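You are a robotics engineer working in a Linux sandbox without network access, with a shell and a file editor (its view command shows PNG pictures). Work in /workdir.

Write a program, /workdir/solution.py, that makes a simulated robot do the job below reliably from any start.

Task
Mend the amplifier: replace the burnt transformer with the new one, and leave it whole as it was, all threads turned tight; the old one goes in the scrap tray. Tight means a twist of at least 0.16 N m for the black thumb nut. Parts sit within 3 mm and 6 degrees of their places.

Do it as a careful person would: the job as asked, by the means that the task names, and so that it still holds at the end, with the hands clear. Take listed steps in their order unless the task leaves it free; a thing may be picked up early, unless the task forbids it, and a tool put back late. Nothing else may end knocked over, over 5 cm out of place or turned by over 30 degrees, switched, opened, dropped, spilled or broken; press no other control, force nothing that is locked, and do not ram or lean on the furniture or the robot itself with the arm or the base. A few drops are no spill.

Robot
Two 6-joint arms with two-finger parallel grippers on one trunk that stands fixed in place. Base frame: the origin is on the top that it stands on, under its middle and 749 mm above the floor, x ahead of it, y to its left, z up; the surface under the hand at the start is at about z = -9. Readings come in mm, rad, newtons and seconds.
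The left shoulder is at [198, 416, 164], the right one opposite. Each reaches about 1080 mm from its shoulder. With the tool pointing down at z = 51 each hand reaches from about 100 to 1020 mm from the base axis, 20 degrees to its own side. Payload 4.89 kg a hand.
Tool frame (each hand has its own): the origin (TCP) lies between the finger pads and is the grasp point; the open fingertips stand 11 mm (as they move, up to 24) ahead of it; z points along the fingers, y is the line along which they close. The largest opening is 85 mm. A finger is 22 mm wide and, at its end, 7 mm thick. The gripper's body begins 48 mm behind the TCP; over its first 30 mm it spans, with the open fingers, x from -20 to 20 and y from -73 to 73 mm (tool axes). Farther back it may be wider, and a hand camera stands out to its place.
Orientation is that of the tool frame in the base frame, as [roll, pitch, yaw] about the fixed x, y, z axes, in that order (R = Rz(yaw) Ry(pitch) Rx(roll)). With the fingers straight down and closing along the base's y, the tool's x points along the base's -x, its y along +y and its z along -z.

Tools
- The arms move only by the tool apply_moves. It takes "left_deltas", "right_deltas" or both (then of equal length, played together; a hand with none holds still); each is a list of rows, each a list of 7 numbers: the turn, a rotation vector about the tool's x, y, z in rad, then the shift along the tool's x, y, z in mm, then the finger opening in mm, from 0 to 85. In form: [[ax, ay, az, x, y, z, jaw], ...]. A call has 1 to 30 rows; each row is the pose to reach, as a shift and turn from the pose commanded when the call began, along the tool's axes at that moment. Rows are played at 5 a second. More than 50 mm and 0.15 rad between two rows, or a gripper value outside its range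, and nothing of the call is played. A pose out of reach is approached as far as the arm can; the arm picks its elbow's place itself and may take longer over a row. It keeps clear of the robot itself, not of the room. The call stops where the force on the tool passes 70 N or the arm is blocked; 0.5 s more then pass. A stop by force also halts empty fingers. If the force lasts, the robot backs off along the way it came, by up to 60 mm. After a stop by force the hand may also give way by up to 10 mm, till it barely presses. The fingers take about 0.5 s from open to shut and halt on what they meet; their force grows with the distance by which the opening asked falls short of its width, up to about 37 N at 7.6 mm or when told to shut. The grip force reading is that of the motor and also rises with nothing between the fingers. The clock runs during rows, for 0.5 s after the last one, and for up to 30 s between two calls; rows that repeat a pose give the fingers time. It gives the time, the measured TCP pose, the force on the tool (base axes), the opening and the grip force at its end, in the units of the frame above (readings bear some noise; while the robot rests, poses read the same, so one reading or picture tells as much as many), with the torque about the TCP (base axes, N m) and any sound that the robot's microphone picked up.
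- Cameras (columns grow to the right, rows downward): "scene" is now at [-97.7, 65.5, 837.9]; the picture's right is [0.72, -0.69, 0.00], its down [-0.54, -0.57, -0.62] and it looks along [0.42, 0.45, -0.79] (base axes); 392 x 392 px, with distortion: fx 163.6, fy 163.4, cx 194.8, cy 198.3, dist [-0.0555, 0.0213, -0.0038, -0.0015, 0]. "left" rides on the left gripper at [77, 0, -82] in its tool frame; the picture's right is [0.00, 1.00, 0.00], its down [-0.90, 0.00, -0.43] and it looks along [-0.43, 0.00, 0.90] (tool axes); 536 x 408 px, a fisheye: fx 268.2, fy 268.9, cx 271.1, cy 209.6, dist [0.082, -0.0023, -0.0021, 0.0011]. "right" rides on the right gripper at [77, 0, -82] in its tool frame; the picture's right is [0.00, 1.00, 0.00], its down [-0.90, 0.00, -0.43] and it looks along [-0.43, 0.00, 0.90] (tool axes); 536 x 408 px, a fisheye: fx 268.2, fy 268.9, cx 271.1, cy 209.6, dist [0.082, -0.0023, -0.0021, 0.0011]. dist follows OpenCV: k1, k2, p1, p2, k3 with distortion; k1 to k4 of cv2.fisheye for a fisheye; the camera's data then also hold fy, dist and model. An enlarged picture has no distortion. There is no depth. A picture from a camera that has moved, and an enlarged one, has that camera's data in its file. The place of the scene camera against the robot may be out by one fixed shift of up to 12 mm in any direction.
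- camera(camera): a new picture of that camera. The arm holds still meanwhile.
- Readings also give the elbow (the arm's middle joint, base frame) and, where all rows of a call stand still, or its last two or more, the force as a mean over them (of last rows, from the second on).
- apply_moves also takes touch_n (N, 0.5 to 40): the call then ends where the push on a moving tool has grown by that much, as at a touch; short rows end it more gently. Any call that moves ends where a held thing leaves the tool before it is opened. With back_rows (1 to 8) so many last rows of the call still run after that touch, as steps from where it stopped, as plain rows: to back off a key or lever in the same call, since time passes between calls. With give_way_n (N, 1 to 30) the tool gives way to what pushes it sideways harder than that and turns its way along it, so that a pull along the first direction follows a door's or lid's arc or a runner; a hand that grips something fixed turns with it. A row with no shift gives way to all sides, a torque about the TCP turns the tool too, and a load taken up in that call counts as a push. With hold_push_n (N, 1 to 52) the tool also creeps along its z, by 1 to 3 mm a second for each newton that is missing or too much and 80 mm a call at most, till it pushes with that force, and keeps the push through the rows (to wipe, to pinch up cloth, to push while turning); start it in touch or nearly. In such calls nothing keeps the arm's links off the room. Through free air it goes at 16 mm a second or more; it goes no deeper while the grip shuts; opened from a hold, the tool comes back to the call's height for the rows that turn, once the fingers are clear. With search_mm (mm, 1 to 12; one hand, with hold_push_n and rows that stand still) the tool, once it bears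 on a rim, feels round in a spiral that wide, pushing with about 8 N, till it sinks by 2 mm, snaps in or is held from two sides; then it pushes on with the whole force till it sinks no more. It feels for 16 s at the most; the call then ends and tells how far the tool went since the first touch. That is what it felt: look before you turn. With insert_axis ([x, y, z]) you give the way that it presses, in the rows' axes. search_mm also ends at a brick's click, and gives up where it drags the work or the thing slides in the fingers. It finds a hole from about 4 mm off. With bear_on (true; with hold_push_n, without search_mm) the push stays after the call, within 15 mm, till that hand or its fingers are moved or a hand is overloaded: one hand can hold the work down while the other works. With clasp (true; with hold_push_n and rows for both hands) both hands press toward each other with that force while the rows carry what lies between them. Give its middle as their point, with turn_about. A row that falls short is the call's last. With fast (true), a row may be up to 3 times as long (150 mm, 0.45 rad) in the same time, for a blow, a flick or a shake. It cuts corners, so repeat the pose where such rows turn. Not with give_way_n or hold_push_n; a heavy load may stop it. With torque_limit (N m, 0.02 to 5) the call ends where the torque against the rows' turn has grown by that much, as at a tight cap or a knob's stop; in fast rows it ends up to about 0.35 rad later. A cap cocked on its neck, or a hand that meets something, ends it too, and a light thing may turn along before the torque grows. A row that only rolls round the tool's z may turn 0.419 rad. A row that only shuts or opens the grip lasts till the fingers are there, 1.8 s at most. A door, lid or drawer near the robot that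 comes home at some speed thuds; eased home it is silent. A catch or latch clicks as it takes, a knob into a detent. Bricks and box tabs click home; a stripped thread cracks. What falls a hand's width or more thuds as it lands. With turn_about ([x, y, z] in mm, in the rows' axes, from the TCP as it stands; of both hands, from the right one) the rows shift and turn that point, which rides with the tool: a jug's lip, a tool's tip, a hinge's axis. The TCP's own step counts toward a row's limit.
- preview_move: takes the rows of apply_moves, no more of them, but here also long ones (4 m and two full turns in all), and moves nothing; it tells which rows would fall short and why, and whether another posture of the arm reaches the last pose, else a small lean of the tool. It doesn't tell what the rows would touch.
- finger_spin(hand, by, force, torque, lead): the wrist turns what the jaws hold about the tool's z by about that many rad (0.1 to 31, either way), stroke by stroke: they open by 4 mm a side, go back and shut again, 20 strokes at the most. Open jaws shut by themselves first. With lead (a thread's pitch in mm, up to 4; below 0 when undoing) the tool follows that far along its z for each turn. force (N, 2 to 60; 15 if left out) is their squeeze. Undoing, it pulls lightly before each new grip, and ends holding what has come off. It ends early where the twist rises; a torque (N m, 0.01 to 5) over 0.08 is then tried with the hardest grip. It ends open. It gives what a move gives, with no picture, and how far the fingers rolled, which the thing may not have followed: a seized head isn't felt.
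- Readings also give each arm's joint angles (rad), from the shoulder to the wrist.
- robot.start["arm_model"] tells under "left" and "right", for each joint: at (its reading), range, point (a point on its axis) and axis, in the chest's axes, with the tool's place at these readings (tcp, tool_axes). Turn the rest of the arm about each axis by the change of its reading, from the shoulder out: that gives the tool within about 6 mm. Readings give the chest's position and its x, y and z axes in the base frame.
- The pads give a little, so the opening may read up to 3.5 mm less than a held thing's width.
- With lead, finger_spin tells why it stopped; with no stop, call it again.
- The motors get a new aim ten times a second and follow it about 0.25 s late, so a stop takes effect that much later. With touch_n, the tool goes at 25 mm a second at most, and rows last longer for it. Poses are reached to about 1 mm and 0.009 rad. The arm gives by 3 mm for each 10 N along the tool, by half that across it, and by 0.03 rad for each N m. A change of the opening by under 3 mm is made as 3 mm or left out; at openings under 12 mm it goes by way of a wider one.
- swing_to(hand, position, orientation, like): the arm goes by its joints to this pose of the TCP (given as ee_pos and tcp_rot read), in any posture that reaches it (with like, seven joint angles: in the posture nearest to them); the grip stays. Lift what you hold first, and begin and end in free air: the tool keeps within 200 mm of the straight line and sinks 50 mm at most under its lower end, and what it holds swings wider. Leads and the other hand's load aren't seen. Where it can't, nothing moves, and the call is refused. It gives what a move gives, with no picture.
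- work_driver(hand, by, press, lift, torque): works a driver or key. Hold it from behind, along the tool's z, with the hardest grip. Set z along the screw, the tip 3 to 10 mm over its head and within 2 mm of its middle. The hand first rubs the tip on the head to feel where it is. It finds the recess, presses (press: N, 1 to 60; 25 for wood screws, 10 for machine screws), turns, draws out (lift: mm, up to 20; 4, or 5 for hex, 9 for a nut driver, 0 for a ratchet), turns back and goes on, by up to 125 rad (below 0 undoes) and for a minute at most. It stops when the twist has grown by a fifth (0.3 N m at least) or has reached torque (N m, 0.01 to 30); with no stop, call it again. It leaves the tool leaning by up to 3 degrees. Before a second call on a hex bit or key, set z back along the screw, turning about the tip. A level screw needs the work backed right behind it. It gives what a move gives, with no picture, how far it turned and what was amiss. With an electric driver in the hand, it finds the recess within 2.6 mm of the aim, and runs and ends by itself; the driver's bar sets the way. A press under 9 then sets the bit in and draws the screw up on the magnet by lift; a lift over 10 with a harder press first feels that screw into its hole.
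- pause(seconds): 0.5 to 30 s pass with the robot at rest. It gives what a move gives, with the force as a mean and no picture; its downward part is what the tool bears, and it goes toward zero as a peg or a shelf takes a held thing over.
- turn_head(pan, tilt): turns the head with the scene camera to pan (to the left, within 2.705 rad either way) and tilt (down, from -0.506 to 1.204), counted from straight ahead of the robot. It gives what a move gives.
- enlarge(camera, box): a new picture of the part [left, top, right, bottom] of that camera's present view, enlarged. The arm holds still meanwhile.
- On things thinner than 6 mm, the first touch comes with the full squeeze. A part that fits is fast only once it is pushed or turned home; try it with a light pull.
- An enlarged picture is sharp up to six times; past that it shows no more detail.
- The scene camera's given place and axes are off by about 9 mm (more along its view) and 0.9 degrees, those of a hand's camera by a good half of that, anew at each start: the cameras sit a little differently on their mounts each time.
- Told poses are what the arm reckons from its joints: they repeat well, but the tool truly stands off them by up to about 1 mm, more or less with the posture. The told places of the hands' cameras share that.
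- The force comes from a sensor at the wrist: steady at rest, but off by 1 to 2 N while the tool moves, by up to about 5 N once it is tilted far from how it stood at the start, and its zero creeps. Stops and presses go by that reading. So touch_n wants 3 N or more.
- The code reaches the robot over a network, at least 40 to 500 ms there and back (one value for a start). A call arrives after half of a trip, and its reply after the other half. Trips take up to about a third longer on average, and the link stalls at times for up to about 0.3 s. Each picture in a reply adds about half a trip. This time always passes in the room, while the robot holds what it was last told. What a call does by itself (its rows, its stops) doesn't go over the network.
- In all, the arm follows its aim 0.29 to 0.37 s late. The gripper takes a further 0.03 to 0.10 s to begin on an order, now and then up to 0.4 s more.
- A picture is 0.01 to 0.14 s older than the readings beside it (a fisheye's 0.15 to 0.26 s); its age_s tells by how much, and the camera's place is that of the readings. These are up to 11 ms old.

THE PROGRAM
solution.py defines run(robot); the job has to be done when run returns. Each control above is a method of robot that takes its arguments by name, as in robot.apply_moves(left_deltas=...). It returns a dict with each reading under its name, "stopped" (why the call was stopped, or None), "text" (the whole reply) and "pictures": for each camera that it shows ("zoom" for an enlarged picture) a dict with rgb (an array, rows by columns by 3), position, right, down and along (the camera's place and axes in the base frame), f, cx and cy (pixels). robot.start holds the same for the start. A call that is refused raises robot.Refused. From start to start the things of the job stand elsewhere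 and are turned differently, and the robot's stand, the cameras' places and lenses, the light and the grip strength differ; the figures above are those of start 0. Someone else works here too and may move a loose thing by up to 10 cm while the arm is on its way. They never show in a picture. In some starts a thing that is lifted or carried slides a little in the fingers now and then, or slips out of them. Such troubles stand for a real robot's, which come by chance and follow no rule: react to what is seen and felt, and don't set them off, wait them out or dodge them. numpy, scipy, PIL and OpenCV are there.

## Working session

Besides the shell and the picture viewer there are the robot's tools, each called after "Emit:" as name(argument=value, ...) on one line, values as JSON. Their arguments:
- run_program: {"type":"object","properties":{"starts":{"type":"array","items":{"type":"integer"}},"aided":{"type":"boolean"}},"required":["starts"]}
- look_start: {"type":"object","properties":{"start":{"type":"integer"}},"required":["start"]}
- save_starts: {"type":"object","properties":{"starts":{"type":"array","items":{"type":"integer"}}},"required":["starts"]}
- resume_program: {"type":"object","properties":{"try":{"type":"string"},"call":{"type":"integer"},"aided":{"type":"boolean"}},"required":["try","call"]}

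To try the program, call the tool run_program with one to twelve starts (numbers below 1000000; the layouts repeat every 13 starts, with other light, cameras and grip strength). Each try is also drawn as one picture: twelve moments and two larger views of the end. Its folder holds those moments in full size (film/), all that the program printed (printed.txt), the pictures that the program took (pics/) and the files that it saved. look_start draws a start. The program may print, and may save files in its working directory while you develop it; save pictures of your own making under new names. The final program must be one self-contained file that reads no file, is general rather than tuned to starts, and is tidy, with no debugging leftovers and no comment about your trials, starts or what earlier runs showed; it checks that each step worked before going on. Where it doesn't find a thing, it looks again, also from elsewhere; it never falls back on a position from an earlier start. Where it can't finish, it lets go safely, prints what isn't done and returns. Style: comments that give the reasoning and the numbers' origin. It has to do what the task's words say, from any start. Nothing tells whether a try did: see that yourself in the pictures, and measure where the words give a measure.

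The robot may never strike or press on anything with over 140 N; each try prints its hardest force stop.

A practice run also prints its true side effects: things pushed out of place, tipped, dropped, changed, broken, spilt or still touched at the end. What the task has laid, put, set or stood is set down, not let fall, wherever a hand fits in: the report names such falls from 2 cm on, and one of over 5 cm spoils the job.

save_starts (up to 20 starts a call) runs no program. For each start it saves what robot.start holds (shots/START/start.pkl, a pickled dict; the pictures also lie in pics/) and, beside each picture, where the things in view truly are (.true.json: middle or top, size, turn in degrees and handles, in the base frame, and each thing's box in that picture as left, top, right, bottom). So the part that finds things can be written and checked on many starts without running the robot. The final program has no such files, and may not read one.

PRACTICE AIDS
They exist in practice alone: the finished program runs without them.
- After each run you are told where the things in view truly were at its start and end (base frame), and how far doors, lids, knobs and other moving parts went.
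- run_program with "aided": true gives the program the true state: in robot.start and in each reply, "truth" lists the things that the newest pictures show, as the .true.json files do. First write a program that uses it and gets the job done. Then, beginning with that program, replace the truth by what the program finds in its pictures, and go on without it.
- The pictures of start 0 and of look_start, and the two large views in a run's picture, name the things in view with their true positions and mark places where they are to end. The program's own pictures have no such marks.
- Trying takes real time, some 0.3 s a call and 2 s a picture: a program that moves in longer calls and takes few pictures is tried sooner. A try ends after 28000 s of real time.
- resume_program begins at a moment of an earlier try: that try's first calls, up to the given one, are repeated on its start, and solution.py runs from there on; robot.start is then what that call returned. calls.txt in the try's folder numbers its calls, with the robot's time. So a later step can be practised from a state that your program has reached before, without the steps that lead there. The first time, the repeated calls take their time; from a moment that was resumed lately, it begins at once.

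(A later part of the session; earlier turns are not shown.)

```bash
cd /workdir && ls && wc -l src/* && cat src/1_geometry.py src/2_vision.py
```

```text
__pycache__
build
dev
lg
pics
py
runs
shots
solution.py
src
start0
  248 src/1_geometry.py
  264 src/2_vision.py
  101 src/3_arm.py
  177 src/4_scene.py
  643 src/5_job.py
 1433 total
"""Mend the amplifier: swap its burnt transformer for the new one.

The transformer sits on a stud, under a clamp disc and a thumb nut, with its plug
in a socket. The left hand takes nut and disc off and parks them on the bench, sets
the burnt transformer down in the scrap tray, and builds the stack up again with the
new one. Things are found by fitting their edges to the hand camera's pictures, anew
before each grip and each setting down, since they may have been moved or have slid.

Lengths are in mm and angles in rad, in the base frame unless something else is said.
"""
import cv2
import numpy as np
from scipy.optimize import least_squares
from scipy.spatial.transform import Rotation

# ---------------------------------------------------------------- geometry

UP = np.array([0.0, 0.0, 1.0])
FLAT = np.array([1.0, 1.0, 0.0])


def norm(v):
    return np.linalg.norm(v, axis=-1)


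def unit(v):
    return v / (norm(v)[..., None] + 1e-12)


def heading(angle):
    return np.stack([np.cos(angle), np.sin(angle), 0.0 * angle], axis=-1)


def bearing(v):
    return np.arctan2(v[1], v[0])


def wrap(angle):
    return (angle + np.pi) % (2 * np.pi) - np.pi


def turn(vector):
    return Rotation.from_rotvec(vector).as_matrix()


def down(yaw, lean=0.0):
    """Fingers down, the camera facing along `yaw`, the wrist leaning that way by `lean`."""
    return turn(yaw * UP) @ turn([0, np.pi + lean, 0])


class Pose:
    """A place and a set of axes."""

    def __init__(self, p, R=None):
        self.p = np.array(p, float)
        self.R = np.eye(3) if R is None else R

    def __mul__(self, other):
        return Pose(self.p + self.R @ other.p, self.R @ other.R)

    def __add__(self, shift):
        return Pose(self.p + shift, self.R)

    def inverse(self):
        return Pose(-self.p @ self.R, self.R.T)

    def outward(self, points):
        return points @ self.R.T + self.p

    def inward(self, points):
        return (points - self.p) @ self.R

    def at_height(self, z):
        return Pose(self.p * FLAT + z * UP, self.R)

    @property
    def axis(self):
        return self.R[:, 2]

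    @property
    def yaw(self):
        return bearing(self.R[:, 0])

    @property
    def tilt(self):
        return np.arccos(np.clip(self.R[2, 2], -1, 1))


class Shape:
    """A thing as rings and drums round its z axis, boxes and lines.

    Rings (radius, z) and lines (from, to) are edges that show in a picture. Drums
    (radius, foot, top) and boxes (corner, corner) hide what lies behind them, and
    walls are the drums whose sides show as an outline.
    """

    def __init__(self, rings=(), lines=(), walls=(), drums=(), boxes=()):
        self.rings = np.reshape(rings, (-1, 2)).astype(float)
        self.lines = np.reshape(lines, (-1, 2, 3)).astype(float)
        self.walls = np.reshape(walls, (-1, 3)).astype(float)
        self.drums = np.reshape(drums, (-1, 3)).astype(float)
        self.boxes = np.reshape(boxes, (-1, 2, 3)).astype(float)

    def __add__(self, other):
        return Shape(**{key: np.concatenate([value, vars(other)[key]])
                        for key, value in vars(self).items()})

    def raised(self, z):
        return Shape(self.rings + [0, z], self.lines + z * UP, self.walls + [0, z, z],
                     self.drums + [0, z, z], self.boxes + z * UP)

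    def round(self):
        """The edges that look the same however the thing is turned about its axis."""
        return Shape(self.rings, (), self.walls, self.drums)

    def straight(self):
        """The edges that tell how it is turned."""
        return Shape((), self.lines, (), [*self.walls, *self.drums], self.boxes)

    def edges(self, eye, spacing):
        """Points along the edges that can be seen from `eye`, and their directions."""
        points, ways = [], []
        for radius, z in self.rings:
            angles = np.linspace(0, 2 * np.pi, int(2 * np.pi * (radius + 4) / spacing), False)
            points.append(radius * heading(angles) + z * UP)
            ways.append(heading(angles + np.pi / 2))
        lines = list(self.lines)
        for radius, foot, top in self.walls:
            if norm(eye[:2]) > radius + 0.15 * abs(eye[2]):
                for side in (-1, 1):
                    rim = radius * heading(bearing(eye) + side * np.arccos(radius / norm(eye[:2])))
                    lines.append((rim + foot * UP, rim + top * UP))
        for start, end in lines:
            count = int(1.5 * norm(end - start) / spacing) + 1
            points.append(start + np.outer((np.arange(count) + 1) / (count + 1), end - start))
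            ways.append(np.tile(unit(end - start), (count, 1)))
        points, ways = np.concatenate(points), np.concatenate(ways)
        seen = ~self.hides(points, eye, -0.1)
        return points[seen], ways[seen]

    def hides(self, points, eye, margin):
        """Which points lie behind the shape, grown by `margin`, as seen from `eye`."""
        rays = eye - points + 1e-9
        hidden = np.zeros(len(points), bool)
        nearest = -(points * rays)[:, :2].sum(1) / (rays[:, :2] ** 2).sum(1)
        for radius, foot, top in np.concatenate([self.walls, self.drums]):
            ends = (np.array([[foot - margin], [top + margin]]) - points[:, 2]) / rays[:, 2]
            enter, leave = np.maximum(ends.min(0), 0), np.minimum(ends.max(0), 1)
            closest = points + np.clip(nearest, enter, leave)[:, None] * rays
            # An edge that lies within one of the thing's own drums is that of a recess.
            recess = (margin < 0) & (enter == 0) & (norm(points[:, :2]) < radius + margin)
            hidden |= (enter < leave) & (norm(closest[:, :2]) < radius + margin) & ~recess
        for low, high in self.boxes:
            ends = (np.array([low - margin, high + margin])[:, None] - points) / rays
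            hidden |= np.maximum(ends.min(0).max(1), 0) < np.minimum(ends.max(0).min(1), 1)
        return hidden

    def distance(self, points):
        """How far each point is from the shape; below 0 inside it."""
        gaps = [np.maximum(low - points, points - high) for low, high in self.boxes]
        for radius, foot, top in np.concatenate([self.walls, self.drums]):
            gaps.append(np.c_[norm(points[:, :2]) - radius, foot - points[:, 2], points[:, 2] - top])
        return np.min([norm(np.maximum(gap, 0)) + np.minimum(gap.max(1), 0) for gap in gaps], 0)


def outline(z, *corners):
    return [((*start, z), (*end, z)) for start, end in zip(corners, corners[1:])]


# The parts at scale 1, as triangulated from close pictures. z counts from a part's foot
# and x points to the plug. They share one scale, which the program measures.
NUT = Shape(rings=[(11.8, 13.7), (12.7, 12.8), (3.3, 13.7), (12.7, 5.5), (7.5, 0), (3.3, 0)],
            walls=[(12.7, 5.5, 12.8)], drums=[(11.8, 4.7, 13.7), (7.5, 0, 4.7)])
DISC = Shape(rings=[(20.4, 8.7), (21.2, 7.7), (3.6, 8.7), (21.2, 3.7), (3.6, 0)],
             walls=[(21.2, 3.7, 7.7)], drums=[(20.4, 7.7, 8.7), (19, 0, 3.7)])
TRANSFORMER = Shape(
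    rings=[(24.1, 27.1), (27.9, 23.2), (27.9, 3.7), (13.45, 27.1), (10.9, 25.5), (3.8, 25.5)],
    walls=[(27.9, 3.7, 23.2)], drums=[(24.1, 0, 27.1)],
    lines=outline(14.1, (36.9, -8.5), (50.4, -8.5), (50.4, 8.5), (36.9, 8.5), (36.9, -8.5))  # plug
    + outline(12, (29, -5.6), (36, -5.6)) + outline(12, (29, 5.6), (36, 5.6)),               # wires
    boxes=[((36.9, -8.5, 1), (50.4, 8.5, 14.1)), ((27, -5.6, 11), (37, 5.6, 12))])
# The chassis counts from the seat: the middle of the pad that the transformer rests on.
STUD_TIP, FLOOR, FEET = 42.3, -2.0, -9.6
CHASSIS = Shape(
    rings=[(25.8, 0), (2, STUD_TIP)], walls=[(3, 0, STUD_TIP - 1)],
    lines=outline(7.7, (35.9, -12.2), (53.8, -12.2), (53.8, 12.2), (35.9, 12.2))             # socket
    + outline(7.9, (35.9, -10.4), (51.7, -10.4), (51.7, 10.4), (35.9, 10.4))
    + outline(-1, (68.5, -55), (68.5, -12)) + outline(-1, (68.5, 12), (68.5, 55)),           # board
    boxes=[((36, -12.2, FLOOR), (53.8, 12.2, 7.7)),                                          # socket
           ((-62, -81, FEET), (167, -77, 31)), ((-62, 74, FEET), (167, 77, 31)),             # panels
           ((-63, -81, FEET), (-60, 77, 8)), ((164, -81, FEET), (167, 77, 8)),               # end walls
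           ((-62, -81, FEET), (167, 77, FLOOR)), ((55, -97, 0), (152, -80, 26)),             # floor, knobs
           ((78, 37, 0), (152, 58, 33)), ((95, 6, 0), (138, 24, 31)),                        # fins, capacitors
           ((90, -66, 0), (152, 12, 13))])                                                   # small parts


def fingertip(opening):
    """How far the fingertips stand ahead of the TCP: they swing forward as they shut."""
    return float(np.interp(opening, [0, 27, 45, 60, 73, 85], [24, 23.3, 21, 18, 15, 11]))


def gripper_shape(opening):
    """Pads, finger links and palm in the tool frame, for what they hide from the camera."""
    inner, tip = opening / 2, fingertip(opening)
    boxes = [((-38, -45, -120), (38, 45, -66))]
    for x, y, z in ((11, (inner, inner + 8), (tip - 38, tip)),
                    (8, (inner, inner + 16), (tip - 50, tip - 12)),
                    (17, (inner + 3, inner + 32), (-80, tip - 38))):
        boxes += [((-x, y[0], z[0]), (x, y[1], z[1])), ((-x, -y[1], z[0]), (x, -y[0], z[1]))]
    return Shape(boxes=boxes)


def gripper_balls(opening, shut):
    """Balls (x, y, z, radius) round the hand while it closes from `opening` to `shut`."""
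    y, tip = opening / 2, fingertip(shut)
    finger = np.array([(-7, y + 4, tip - 4, 4), (7, y + 4, tip - 4, 4), (0, y + 5, tip - 22, 12),
                       (0, y + 12, tip - 55, 21), (0, 50, -65, 24)])
    palm_camera_wrist = [(0, 0, -100, 45), (85, 0, -95, 32), (0, 0, -170, 50), (0, 0, -242, 70)]
    return np.concatenate([finger, finger * [1, -1, 1, 1], palm_camera_wrist])


class Body:
    """A shape of some scale at some pose, and how well a picture agreed with that."""

    def __init__(self, shape, pose, scale=1.0, score=0.0):
        self.shape, self.pose, self.scale, self.score = shape, pose, scale, score

    def shaped(self, shape):
        return Body(shape, self.pose, self.scale)

    def spun(self, degrees):
        """Copies turned about the body's own axis."""
        return [Body(self.shape, Pose(self.pose.p, self.pose.R @ turn(angle * UP)), self.scale)
                for angle in np.radians(degrees)]

    def outward(self, points):
        return self.pose.outward(np.asarray(points) * self.scale)

    def inward(self, points):
        return self.pose.inward(points) / self.scale

    def hides(self, points, eye, margin):
        return self.shape.hides(self.inward(points), self.inward(eye), margin)

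    def distance(self, points):
        return self.shape.distance(self.inward(points)) * self.scale


# ---------------------------------------------------------------- vision

CAMERA = Pose([77, 0, -82], np.array([[0, -0.903, -0.43], [1, 0, 0], [0, -0.43, 0.903]]))
MOUNT_SPREAD = np.repeat([5.0, 0.01], 3)    # a hand camera is about 5 mm and half a degree off
NUDGES = (-3, -1.5, 0, 1.5, 3)              # degrees: the edges of a socket's wall lie 2.3 apart
SURE = 0.5      # a thing agrees with its picture by 0.7 or so, chance edges by 0.3


class Hitch(Exception):
    """A step didn't work out, and may after a fresh look."""


def sample(image, pixels):
    grid = np.asarray(pixels, np.float32)
    if grid.ndim == 2:
        return sample(image, grid[:, None])[:, 0]
    return cv2.remap(image, grid, None, cv2.INTER_LINEAR, borderMode=cv2.BORDER_REPLICATE)


def edge_field(image):
    """Each pixel's edge normal as a complex number of twice its angle and of size 0 to 1.

    Doubling the angle makes light-on-dark and dark-on-light alike, which the shiny
    disc needs. The size saturates at a change of about 1 % a pixel, just over the grain,
    so that the faint edges of the black parts count as much as bright ones.
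    """
    slope = (cv2.Sobel(image, -1, 1, 0) + 1j * cv2.Sobel(image, -1, 0, 1)) / 8
    return ((slope ** 2).mean(2) / ((abs(slope) ** 2).mean(2) + 0.01 ** 2)).astype(np.complex64)


def level_grid(middle, half, step):
    """A level square of points round `middle`: rows go along y and columns along x."""
    offsets = step * np.arange(-round(half / step), round(half / step) + 1)
    x, y = np.meshgrid(offsets, offsets)
    return np.dstack([x, y, 0 * x]) + middle


class View:
    """One picture of the hand camera.

    `mount` is shared by all views: the shift and turn, in the tool frame, by which the
    camera sits off its told place. `blockers` are the hand and what it holds.
    """

    def __init__(self, picture, tool, mount, blockers):
        self.picture, self.tool, self.mount, self.blockers = picture, tool, mount, blockers
        # In logarithms an edge is as strong in shade as in light; the 20 damps dark grain.
        self.image = cv2.GaussianBlur(np.log(picture["rgb"].astype(np.float32) + 20), (0, 0), 0.8)
        self.field = edge_field(self.image)
        self.bench_tint = None

    @property
    def eye(self):
        return self.picture["position"] + self.tool.R @ self.mount[:3]

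    def project(self, points):
        lens = self.picture
        axes = np.column_stack([lens["right"], lens["down"], lens["along"]])
        rays = (points - self.eye) @ (turn(self.tool.R @ self.mount[3:]) @ axes)
        if lens.get("model") == "fisheye":
            angle = np.arctan2(norm(rays[..., :2]), rays[..., 2])
            radius = angle * np.polyval([*lens["dist"][::-1], 1], np.minimum(angle, 1.4) ** 2)
            plane = unit(rays[..., :2]) * radius[..., None]
        else:
            plane = rays[..., :2] / np.maximum(rays[..., 2:], 1)
        return plane * [lens["f"], lens.get("fy", lens["f"])] + [lens["cx"], lens["cy"]]

    def shows(self, points):
        """Which points lie within the picture and not behind the hand."""
        pixels = self.project(points)
        seen = ((pixels > 3) & (pixels < np.array(self.field.shape[::-1]) - 4)).all(1)
        # Till the mount is measured, the hand may show up to 8 mm off its reckoned outline.
        for body in self.blockers:
            seen &= ~body.hides(points, self.eye, 1.5 if self.mount.any() else 8)
        return seen

    def shown(self, grid):
        """The same for a grid of points; every fourth one is enough to tell."""
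        sparse = grid[::4, ::4]
        seen = self.shows(sparse.reshape(-1, 3)).reshape(sparse.shape[:2])
        return np.kron(seen, np.ones((4, 4), bool))[:len(grid), :len(grid)]

    def plan(self, grid):
        """The picture redrawn on a level grid, as if seen from straight above."""
        pixels_a_step = norm(grid[0, 1] - grid[0, 0]) * self.picture["f"] / (self.eye - grid[0, 0])[2]
        smooth = cv2.GaussianBlur(self.image, (0, 0), 0.5 * min(pixels_a_step, 8))
        return sample(smooth, self.project(grid))

    def tint(self, points):
        """Warmth (red against green) and greenness (green against both others) at the points."""
        rgb = cv2.GaussianBlur(self.picture["rgb"].astype(np.float32), (0, 0), 1.2)
        red, green, blue = np.moveaxis(np.log(sample(rgb, self.project(points)) + 8), -1, 0)
        return np.stack([red - green, green - (red + blue) / 2], axis=-1)

    def edges(self, body, others=()):
        """A body's edge points that this view shows: in its own frame, in pixels, and their normals."""
        local, ways = body.shape.edges(body.inward(self.eye), 1.5)
        points = body.outward(local)
        seen = self.shows(points)
        for other in others:
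            if other is not body:
                seen &= ~other.hides(points, self.eye, 0.3)
        pixels = self.project(points)
        along = unit(self.project(body.outward(local + 0.1 * ways)) - pixels)
        return local[seen], pixels[seen], (along[:, ::-1] * [1, -1])[seen]

    def snap(self, pixels, normals, reach):
        """The strongest edge near each pixel along its normal, and a weight for how clear it is."""
        steps = np.arange(-reach - 1, reach + 1.1, 0.5)
        profile = sample(self.image, pixels[:, None] + steps[:, None] * normals[:, None])
        slope, steps = norm(profile[:, 2:] - profile[:, :-2]), steps[2:-2]
        before, here, after = slope[:, :-2], slope[:, 1:-1], slope[:, 2:]
        peaks = np.where((here >= before) & (here > after), here, 0)
        best = np.arange(len(pixels)), np.argmax(np.sqrt(peaks) * np.exp(-(steps / reach) ** 2), 1)
        bend = np.minimum(before[best] - 2 * here[best] + after[best], -1e-6)
        offset = steps[best[1]] + 0.25 * np.clip((before[best] - after[best]) / bend, -1, 1)
        return pixels + offset[:, None] * normals, peaks[best] ** 2 / (peaks[best] ** 2 + 0.04 ** 2)

    def agreement(self, body, others=(), give=0.0):
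        """1 where the picture has all of a body's edges, about 0 where it has only chance ones.

        With `give`, an edge that far beside its place counts too.
        """
        _, pixels, normals = self.edges(body, others)
        if not len(pixels):
            return 0.0
        reach = round(give * self.picture["f"] / norm(self.eye - body.pose.p))
        pixels = pixels[:, None] + np.arange(-reach, reach + 1)[:, None] * normals[:, None]
        column, row = np.clip(np.round(pixels).astype(int), 0, np.array(self.field.shape[::-1]) - 1).T
        votes = (self.field[row, column] * (normals[:, 0] - 1j * normals[:, 1]) ** 2).real.max(0)
        return votes.sum() / (len(votes) + 15)      # a handful of points proves nothing


def guesses(view, bodies, half, step, count):
    """The places within `half` of the given bodies at which one of them best fits the picture.

    The bodies are one thing in several postures or sizes. Each of its edge points votes
    through the picture as redrawn at that point's height, so perspective is allowed for.
    """
    middle = bodies[0].pose.p * FLAT
    extent = max(norm(body.pose.p * FLAT - middle) + 75 * body.scale for body in bodies)
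    size, rim = 2 * round(half / step) + 1, round(extent / step)
    levels, found = {}, []
    for body in bodies:
        local, ways = body.shape.round().edges(body.inward(view.eye), 3.0)
        points, ways = body.outward(local), ways @ body.pose.R.T
        rays = points - view.eye
        ways = unit((ways - rays * (ways[:, 2] / rays[:, 2])[:, None])[:, :2])
        votes = np.zeros((size, size), np.complex64)
        for point, way in zip(points, ways):
            level = round(point[2] / step)
            if level not in levels:
                grid = level_grid(middle + level * step * UP, (size // 2 + rim) * step, step)
                levels[level] = edge_field(view.plan(grid)) * view.shown(grid)
            column, row = np.round((point - middle)[:2] / step).astype(int) + rim
            votes -= levels[level][row:row + size, column:column + size] * complex(way[0], -way[1]) ** 2
        votes = votes.real / len(points)
        for _ in range(count):
            _, score, _, cell = cv2.minMaxLoc(votes)
            cv2.circle(votes, cell, round(10 / step), -1.0, -1)
            shift = step * (np.array([*cell, size // 2]) - size // 2)
            found.append(Body(body.shape, body.pose + shift, body.scale, score))
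    return sorted(found, key=lambda body: -body.score)


def fit(bodies, views, slack, rescale=0.0, remount=False, reaches=(2.0, 1.0, 0.6, 0.5)):
    """Shift and turn the bodies till their edges lie on those of the pictures.

    `slack` tells how far each may be off along and about its own axes, `rescale` the same
    for their common scale. With `remount` the camera's mount is fitted too. Edges are
    sought within each of `reaches` in turn.
    """
    mount, count = views[0].mount, 6 * len(bodies)
    spread = np.r_[np.broadcast_to(slack, (len(bodies), 6)).ravel(), rescale, MOUNT_SPREAD * remount]
    free = spread > 0

    def placed(x):
        change = np.zeros(len(spread))
        change[free] = x * spread[free]
        if remount:
            mount[:] = change[-6:]
        return [Body(body.shape, body.pose * Pose(step[:3], turn(step[3:])), body.scale * (1 + change[count]))
                for body, step in zip(bodies, change[:count].reshape(-1, 6))]

    def misfit(x):
        moved = placed(x)
        gaps = [((view.project(moved[index].outward(local)) - pixels) * normals).sum(1) * weight
                for view, index, local, pixels, normals, weight in matches]
        return np.concatenate([x, *gaps])

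    x = np.r_[np.zeros(count + 1), mount][free] / spread[free]
    for reach in reaches:
        now, matches = placed(x), []
        for view in views:
            for index, body in enumerate(now):
                local, pixels, normals = view.edges(body, now)
                if len(local):
                    pixels_a_mm = view.picture["f"] / norm(view.eye - body.pose.p)
                    pixels, weight = view.snap(pixels, normals, max(2, round(reach * pixels_a_mm)))
                    matches.append((view, index, local, pixels, normals, weight))
        x = least_squares(misfit, x, loss="soft_l1", f_scale=0.5, max_nfev=15).x
    now = placed(x)
    for body in now:
        body.score = np.mean([view.agreement(body, now) for view in views])
    return now


def best_fit(starts, view, slack, rescale=0.0):
    """Fit from several starts, since a fit can catch on an edge next to the right one."""
    return max((fit([start], [view], slack, rescale)[0] for start in starts), key=lambda body: body.score)


def recognise(view, bodies, half, slack, rescale=0.0):
    """The best fit of a thing within `half` of the given postures, turned any way about its axis."""
    shape = bodies[0].shape
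    body = best_fit([guess.shaped(shape.round()) for guess in guesses(view, bodies, half, 0.7, 1)[:3]],
                    view, [*slack, 0], rescale)
    if not len(shape.lines):
        return body
    body = max(body.shaped(shape.straight()).spun(np.arange(0, 360, 1.5)),
               key=lambda body: view.agreement(body, give=0.7))
    body = best_fit(body.shaped(shape).spun(NUDGES), view, [*slack, 0.05], rescale)
    # It is only as sure as the weaker of its place and its turn.
    body.score = min(view.agreement(body.shaped(shape.round())),
                     view.agreement(body.shaped(shape.straight())) + 0.1)
    return body


def calibrate(views, stack, nut_height):
    """Fit the camera's mount to close views of the stack from several sides.

    Gives the stack without its nut, and the nut, which may sit short of tight.
    """
    whole = stack.shape + NUT.raised(nut_height)
    marks = np.array([(0, 0, 50), (40, 0, 10), (-20, 25, 25), (-20, -25, 25)])
    seen = []
    for view in views:
        # With the mount unknown the stack may seem up to 12 % nearer or farther than it is.
        ray = stack.outward(nut_height * UP) - view.eye
        depths = [Body(whole, stack.pose + k * ray, stack.scale) for k in np.linspace(-0.12, 0.12, 9)]
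        body, = fit(guesses(view, depths, 25, 0.8, 1)[:1], [view], [5, 5, 5, 0.02, 0.02, 0.03])
        if body.score > SURE:
            seen.append((view, view.project(body.outward(marks))))
    if len(seen) < len(views) - 1:
        raise Hitch("the stack doesn't show in the close pictures")

    def placed(x):
        views[0].mount[:] = x[:6]
        return Body(stack.shape, stack.pose * Pose(x[6:9], turn(x[9] * UP)), stack.scale + x[10])

    def misfit(x):
        points = placed(x).outward(marks)
        gaps = [(view.project(points) - pixels).ravel() for view, pixels in seen]
        return np.concatenate([x[:6] / MOUNT_SPREAD, *gaps])

    stack = placed(least_squares(misfit, np.zeros(11), x_scale="jac").x)
    nut = Body(NUT, stack.pose + nut_height * stack.scale * UP, stack.scale)
    views = [view for view, _ in seen]
    both = fit([stack, nut], views, [(3, 3, 3, 0, 0, 0.05), (3, 3, 3, 0, 0, 0)], 0.03, remount=True)
    if min(view.agreement(both[0], both) for view in views) < SURE:
        raise Hitch("the close pictures of the stack don't agree with each other")
    return both
```

```bash
cd /workdir && cat src/3_arm.py src/4_scene.py
```

```text
# ---------------------------------------------------------------- the arm

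WRIST = 242         # from the TCP back to where the wrist's axes meet, by the arm's model
INNER = 290         # nearer to its own base than about 255 the arm can't hold the tool upright
ROLL_LIMIT = 2.7    # the last joint ends at 3.05 either way


class Arm:
    """Moves of one hand, given as poses in the base frame."""

    def __init__(self, robot, hand):
        self.robot, self.hand, self.reading, self.jaw = robot, hand, robot.start, 85.0
        model = robot.start["arm_model"][hand]
        self.base = np.array(model["point"][0]) * FLAT
        self.offset = (np.array(model["tcp"]) - model["point"][0]) @ model["axis"][1]

    @property
    def pose(self):
        angles = self.reading[self.hand + "_tcp_rot"]
        return Pose(self.reading[self.hand + "_ee_pos"], Rotation.from_euler("xyz", angles).as_matrix())

    @property
    def opening(self):
        return self.reading[self.hand + "_grip_width"]

    @property
    def force(self):
        return np.array(self.reading[self.hand + "_ft_force"], float)

    def outward(self, point):
        return (point - self.base) * FLAT

    def unrolled(self, point, axis):
        """The tool's axes at this place and direction with the last joint at zero."""
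        wrist = self.outward(point - WRIST * axis)
        plane = bearing(wrist) - np.arcsin(np.clip(self.offset / norm(wrist), -1, 1))
        x = unit(np.cross(heading(plane + np.pi / 2), axis))
        return np.column_stack([x, np.cross(axis, x), axis])

    def roll(self, pose):
        return bearing(pose.R[:, 0] @ self.unrolled(pose.p, pose.axis))

    def rolled(self, point, axis, roll):
        return Pose(point, self.unrolled(point, axis) @ turn(roll * UP))

    def path(self, start, goal, step):
        """Poses, a row apart, that never cross the last joint's stop or cut in near the base."""
        rolls = self.roll(start), self.roll(goal)
        radii = norm(self.outward(start.p)), norm(self.outward(goal.p))

        def between(t):
            point = start.p + t * (goal.p - start.p)
            out = self.outward(point)
            point = point + unit(out) * max(0, min(INNER, np.interp(t, (0, 1), radii)) - norm(out))
            return self.rolled(point, unit(start.axis + t * (goal.axis - start.axis)),
                               np.interp(t, (0, 1), rolls))

        count = 1
        while True:
            poses = [between(t) for t in np.linspace(0, 1, count + 1)]
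            longest = max(max(norm(b.p - a.p) / step, Rotation.from_matrix(a.R.T @ b.R).magnitude() / 0.14)
                          for a, b in zip(poses, poses[1:]))
            if longest <= 1 or count > 300:
                return poses[1:]
            count = max(count + 1, int(count * longest))

    def rows(self, poses):
        steps = [self.pose.inverse() * pose for pose in poses]
        rows = [np.r_[Rotation.from_matrix(step.R).as_rotvec(), step.p, self.jaw].tolist() for step in steps]
        return {self.hand + "_deltas": rows}

    def play(self, poses, **options):
        """One call; gives why it stopped, or None."""
        self.reading = self.robot.apply_moves(**self.rows(poses), **options)
        return self.reading["stopped"]

    def move(self, goal, step=40, **options):
        # Calls of 20 rows turn by less than half a circle. Each is planned from where the last one ended.
        for _ in range(len(self.path(self.pose, goal, step)) // 18 + 2):
            poses = self.path(self.pose, goal, step)
            if self.play(poses[:20], **options) or len(poses) <= 20:
                break
        return self.reading["stopped"]

    def reaches(self, waypoints):
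        poses = []
        for start, goal in zip([self.pose, *waypoints], waypoints):
            leg = self.path(start, goal, 50)
            poses += leg[::-(len(leg) // 8 + 1)][::-1]
        return "every row is in reach" in self.robot.preview_move(**self.rows(poses))["text"]

    def grip(self, opening):
        self.jaw = float(np.clip(opening, 0, 85))
        self.play([self.pose] * 3)

    def spin(self, **options):
        self.reading = self.robot.finger_spin(hand=self.hand, **options)
        self.jaw = min(self.opening, 85.0)
        return self.reading["stopped"] or ""


# ---------------------------------------------------------------- what is where

HIGH = 310          # the TCP's height for looking round: the leaflet stands under 290 tall
STRAIGHT = 0.44     # the tool's lean at which its camera looks straight down
CELL = 4            # the bench map's grain
TRAY_WALL, TRAY_FLOOR = 25, 4
CIRCLE = heading(np.arange(36) * np.pi / 18)


class Unfinished(Exception):
    """The job can't be carried on."""


class Part:
    """One of the loose parts; sizes are at scale 1.

    The jaws read `width` on it. `band` is the height of the middle of its rim, `bite` that
    of the fingertips in a grip, and `level` that of its foot over the seat when built in.
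    """

    def __init__(self, name, shape, width, band, bite, level, orange=False):
        self.name, self.shape, self.orange = name, shape, orange
        self.width, self.band, self.bite, self.level = width, band, bite, level
        self.height = shape.rings[:, 1].max()
        self.keyed = len(shape.lines) > 0
        self.pose = None

    def matches(self, view, body):
        """Only the new transformer's winding is much warmer than its hub, by 0.4 or more."""
        if not self.keyed:
            return True
        winding, hub = (view.tint(body.outward(radius * CIRCLE + 25 * UP))[:, 0] for radius in (25, 7.5))
        return (np.percentile(winding, 70) - np.median(hub) > 0.25) == self.orange


class Scene:
    """The things on the bench as last seen."""

    def __init__(self, base):
        self.base = base
        self.old = Part("burnt transformer", TRANSFORMER, 55.7, 13.5, 3.0, 0)
        self.new = Part("new transformer", TRANSFORMER, 55.7, 13.5, 3.0, 0, orange=True)
        self.disc = Part("clamp disc", DISC, 41.5, 5.7, 1.2, 27.1)
        self.nut = Part("thumb nut", NUT, 24.9, 9.2, 3.0, 35.6)
        self.parts = [self.old, self.new, self.disc, self.nut]
        self.stack = [self.old, self.disc, self.nut]    # what is known to sit on the stud
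        self.scale, self.bench = 1.0, -5.0              # first guesses, till both are measured
        self.seat = self.tray = self.room = self.headroom = None
        self.wide_views = []

    def body(self, part):
        return Body(part.shape, part.pose, self.scale)

    def assembly(self, parts):
        return sum((part.shape.raised(part.level) for part in parts), CHASSIS)

    def home(self, part):
        return self.seat + part.level * self.scale * UP

    def on_stud(self, part):
        return norm(self.seat.inward(part.pose.p)[:2]) < 6

    def others(self, part):
        """Everything that has been found, but for this part."""
        bodies = [self.body(other) for other in self.parts if other is not part and other.pose]
        if self.seat:
            bodies.append(Body(CHASSIS, self.seat, self.scale))
        return bodies + [self.tray] * bool(self.tray)

    def tint(self, view, points):
        """Warmth and greenness against the bench's in the same wide view: the colour cast varies.

        Most of what lies in front of the arm is bare bench; once there is a map, it tells where.
        """
        if view.bench_tint is None:
            spots = self.grid()[::3, ::3].reshape(-1, 3)
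            spots = spots[self.workable(spots, 450) & view.shows(spots)]
            if self.room is not None and (self.mapped(self.room, spots) > 15).sum() > 50:
                spots = spots[self.mapped(self.room, spots) > 15]
            view.bench_tint = np.median(view.tint(spots), 0) if len(spots) else self.wide_views[0].bench_tint
        return np.moveaxis(view.tint(points) - view.bench_tint, -1, 0)

    def bare(self, view, points):
        warmth, greenness = self.tint(view, points)
        return warmth - greenness < 0.18    # shadows on the bench stay under this, grey things are 0.3 up

    def red(self, view, points):
        warmth, greenness = self.tint(view, points)
        return (warmth > 0.5) & (greenness < -0.22)     # orange and brown are less than 0.2 short of green

    def grid(self):
        return level_grid(self.base + [250, 0, self.bench], 600, CELL)

    def workable(self, points, reach=750):
        """Which points lie where this job's things can be: before the left arm, clear of its base."""
        out = (points - self.base) * FLAT
        return (out[..., 0] > -60) & (norm(out) > 120) & (norm(out) < reach) & (points[..., 1] > -150)

    def map_bench(self):
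        """Map how far each spot is from anything but bare bench, and from anything unknown.

        What is neither bench nor one of the job's things is taken to be tall, as the leaflet is.
        """
        grid = self.grid()
        points = grid.reshape(-1, 3)
        bare, known = np.zeros(grid.shape[:2], bool), norm((grid - self.base) * FLAT) < 220
        for view in self.wide_views:
            bare |= self.bare(view, grid) & view.shown(grid)
            for body in self.others(None):
                known |= body.hides(points, view.eye, 12).reshape(bare.shape)
        bare = cv2.medianBlur(bare.astype(np.uint8), 5)
        low = cv2.medianBlur(bare | known, 11)
        self.room, self.headroom = (CELL * cv2.distanceTransform(free, cv2.DIST_L2, 5) for free in (bare, low))

    def mapped(self, chart, points):
        return sample(chart, (points - self.grid()[0, 0])[:, :2] / CELL)

    def clearance(self, tool, opening, part):
        """The least gaps from the hand, about to close on a part, to known and to unknown things."""
        balls = gripper_balls(opening, part.width * self.scale)
        middles, radii = tool.outward(balls[:, :3]), balls[:, 3]
        heights = middles[:, 2] - self.bench
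        known = np.min([body.distance(middles) for body in self.others(part)] + [heights + 2], 0)
        unknown = self.mapped(self.headroom, middles) + 0.3 * heights   # the leaflet slopes back that much
        return (known - radii).min(), (unknown - radii).min()

    def free_spots(self, part):
        """Bare spots to park a part at, close by and within upright reach, best first."""
        points = self.grid()[::2, ::2].reshape(-1, 3)
        room = np.min([self.mapped(self.room, points)] + [body.distance(points) for body in self.others(part)], 0)
        radius = norm((points - self.base) * FLAT)
        cost = (norm(points - part.pose.p) + 10 * np.maximum(0, 45 + part.width / 2 - room)
                + 5 * np.maximum(0, 110 - self.mapped(self.headroom, points))
                + 3 * abs(radius - np.clip(radius, INNER + 30, 520)))
        for _ in range(4):
            spot = points[np.argmin(cost)]
            cost[norm(points - spot) < 70] = np.inf
            yield spot

    def postures(self, part, place):
        """The ways a part may lie at a place: on the bench, in the tray or chassis, or on the stud."""
        levels = [self.bench, self.bench + TRAY_FLOOR, self.seat.p[2] + FLOOR, self.home(part).p[2]]
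        return [Body(part.shape, Pose(place).at_height(level), self.scale) for level in levels]

    def is_part(self, part, view, body):
        """Whether a body that fits a wide view's edges could be the part by its colour too."""
        points = body.outward(0.4 * part.width * CIRCLE + 0.95 * part.height * UP)
        warm = np.percentile(self.tint(view, points)[0], 75) > 0.35     # grey is up to 0.3 warmer than the bench
        return self.bare(view, points).mean() < 0.5 and (warm or not part.orange)

    def is_chassis(self, view, body):
        """Whether the grey floor of the chassis lies round a body that fits the seat's edges."""
        points = body.outward(45 * CIRCLE)
        return self.bare(view, points).mean() < 0.3 and self.red(view, points).mean() < 0.3

    def parked(self, part):
        return part.pose.tilt < 0.1 and abs(part.pose.p[2] - self.bench) < 3

    def seated(self, part):
        """Whether it is in its place, to half of the 3 mm and 6 degrees that the task allows."""
        off = self.home(part).inverse() * part.pose
        return norm(off.p[:2]) < 2 and abs(off.p[2]) < 1.5 and off.tilt < 0.055 and abs(off.yaw) * part.keyed < 0.055

    def in_tray(self, part):
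        half = self.tray.shape.boxes.max((0, 1))
        inside = (abs(self.tray.inward(part.pose.p)[:2]) < half[:2] - 0.45 * part.width).all()
        return inside and abs(np.sin(part.pose.tilt)) < 0.15


def tray_body(middle, yaw, length, width):
    x, y = length / 2, width / 2
    walls = [((-x, -y, 0), (x, y, TRAY_FLOOR)),
             ((-x, -y, 0), (6 - x, y, TRAY_WALL)), ((x - 6, -y, 0), (x, y, TRAY_WALL)),
             ((-x, -y, 0), (x, 6 - y, TRAY_WALL)), ((-x, y - 6, 0), (x, y, TRAY_WALL))]
    return Body(Shape(boxes=walls), Pose(middle, turn(yaw * UP)))
```

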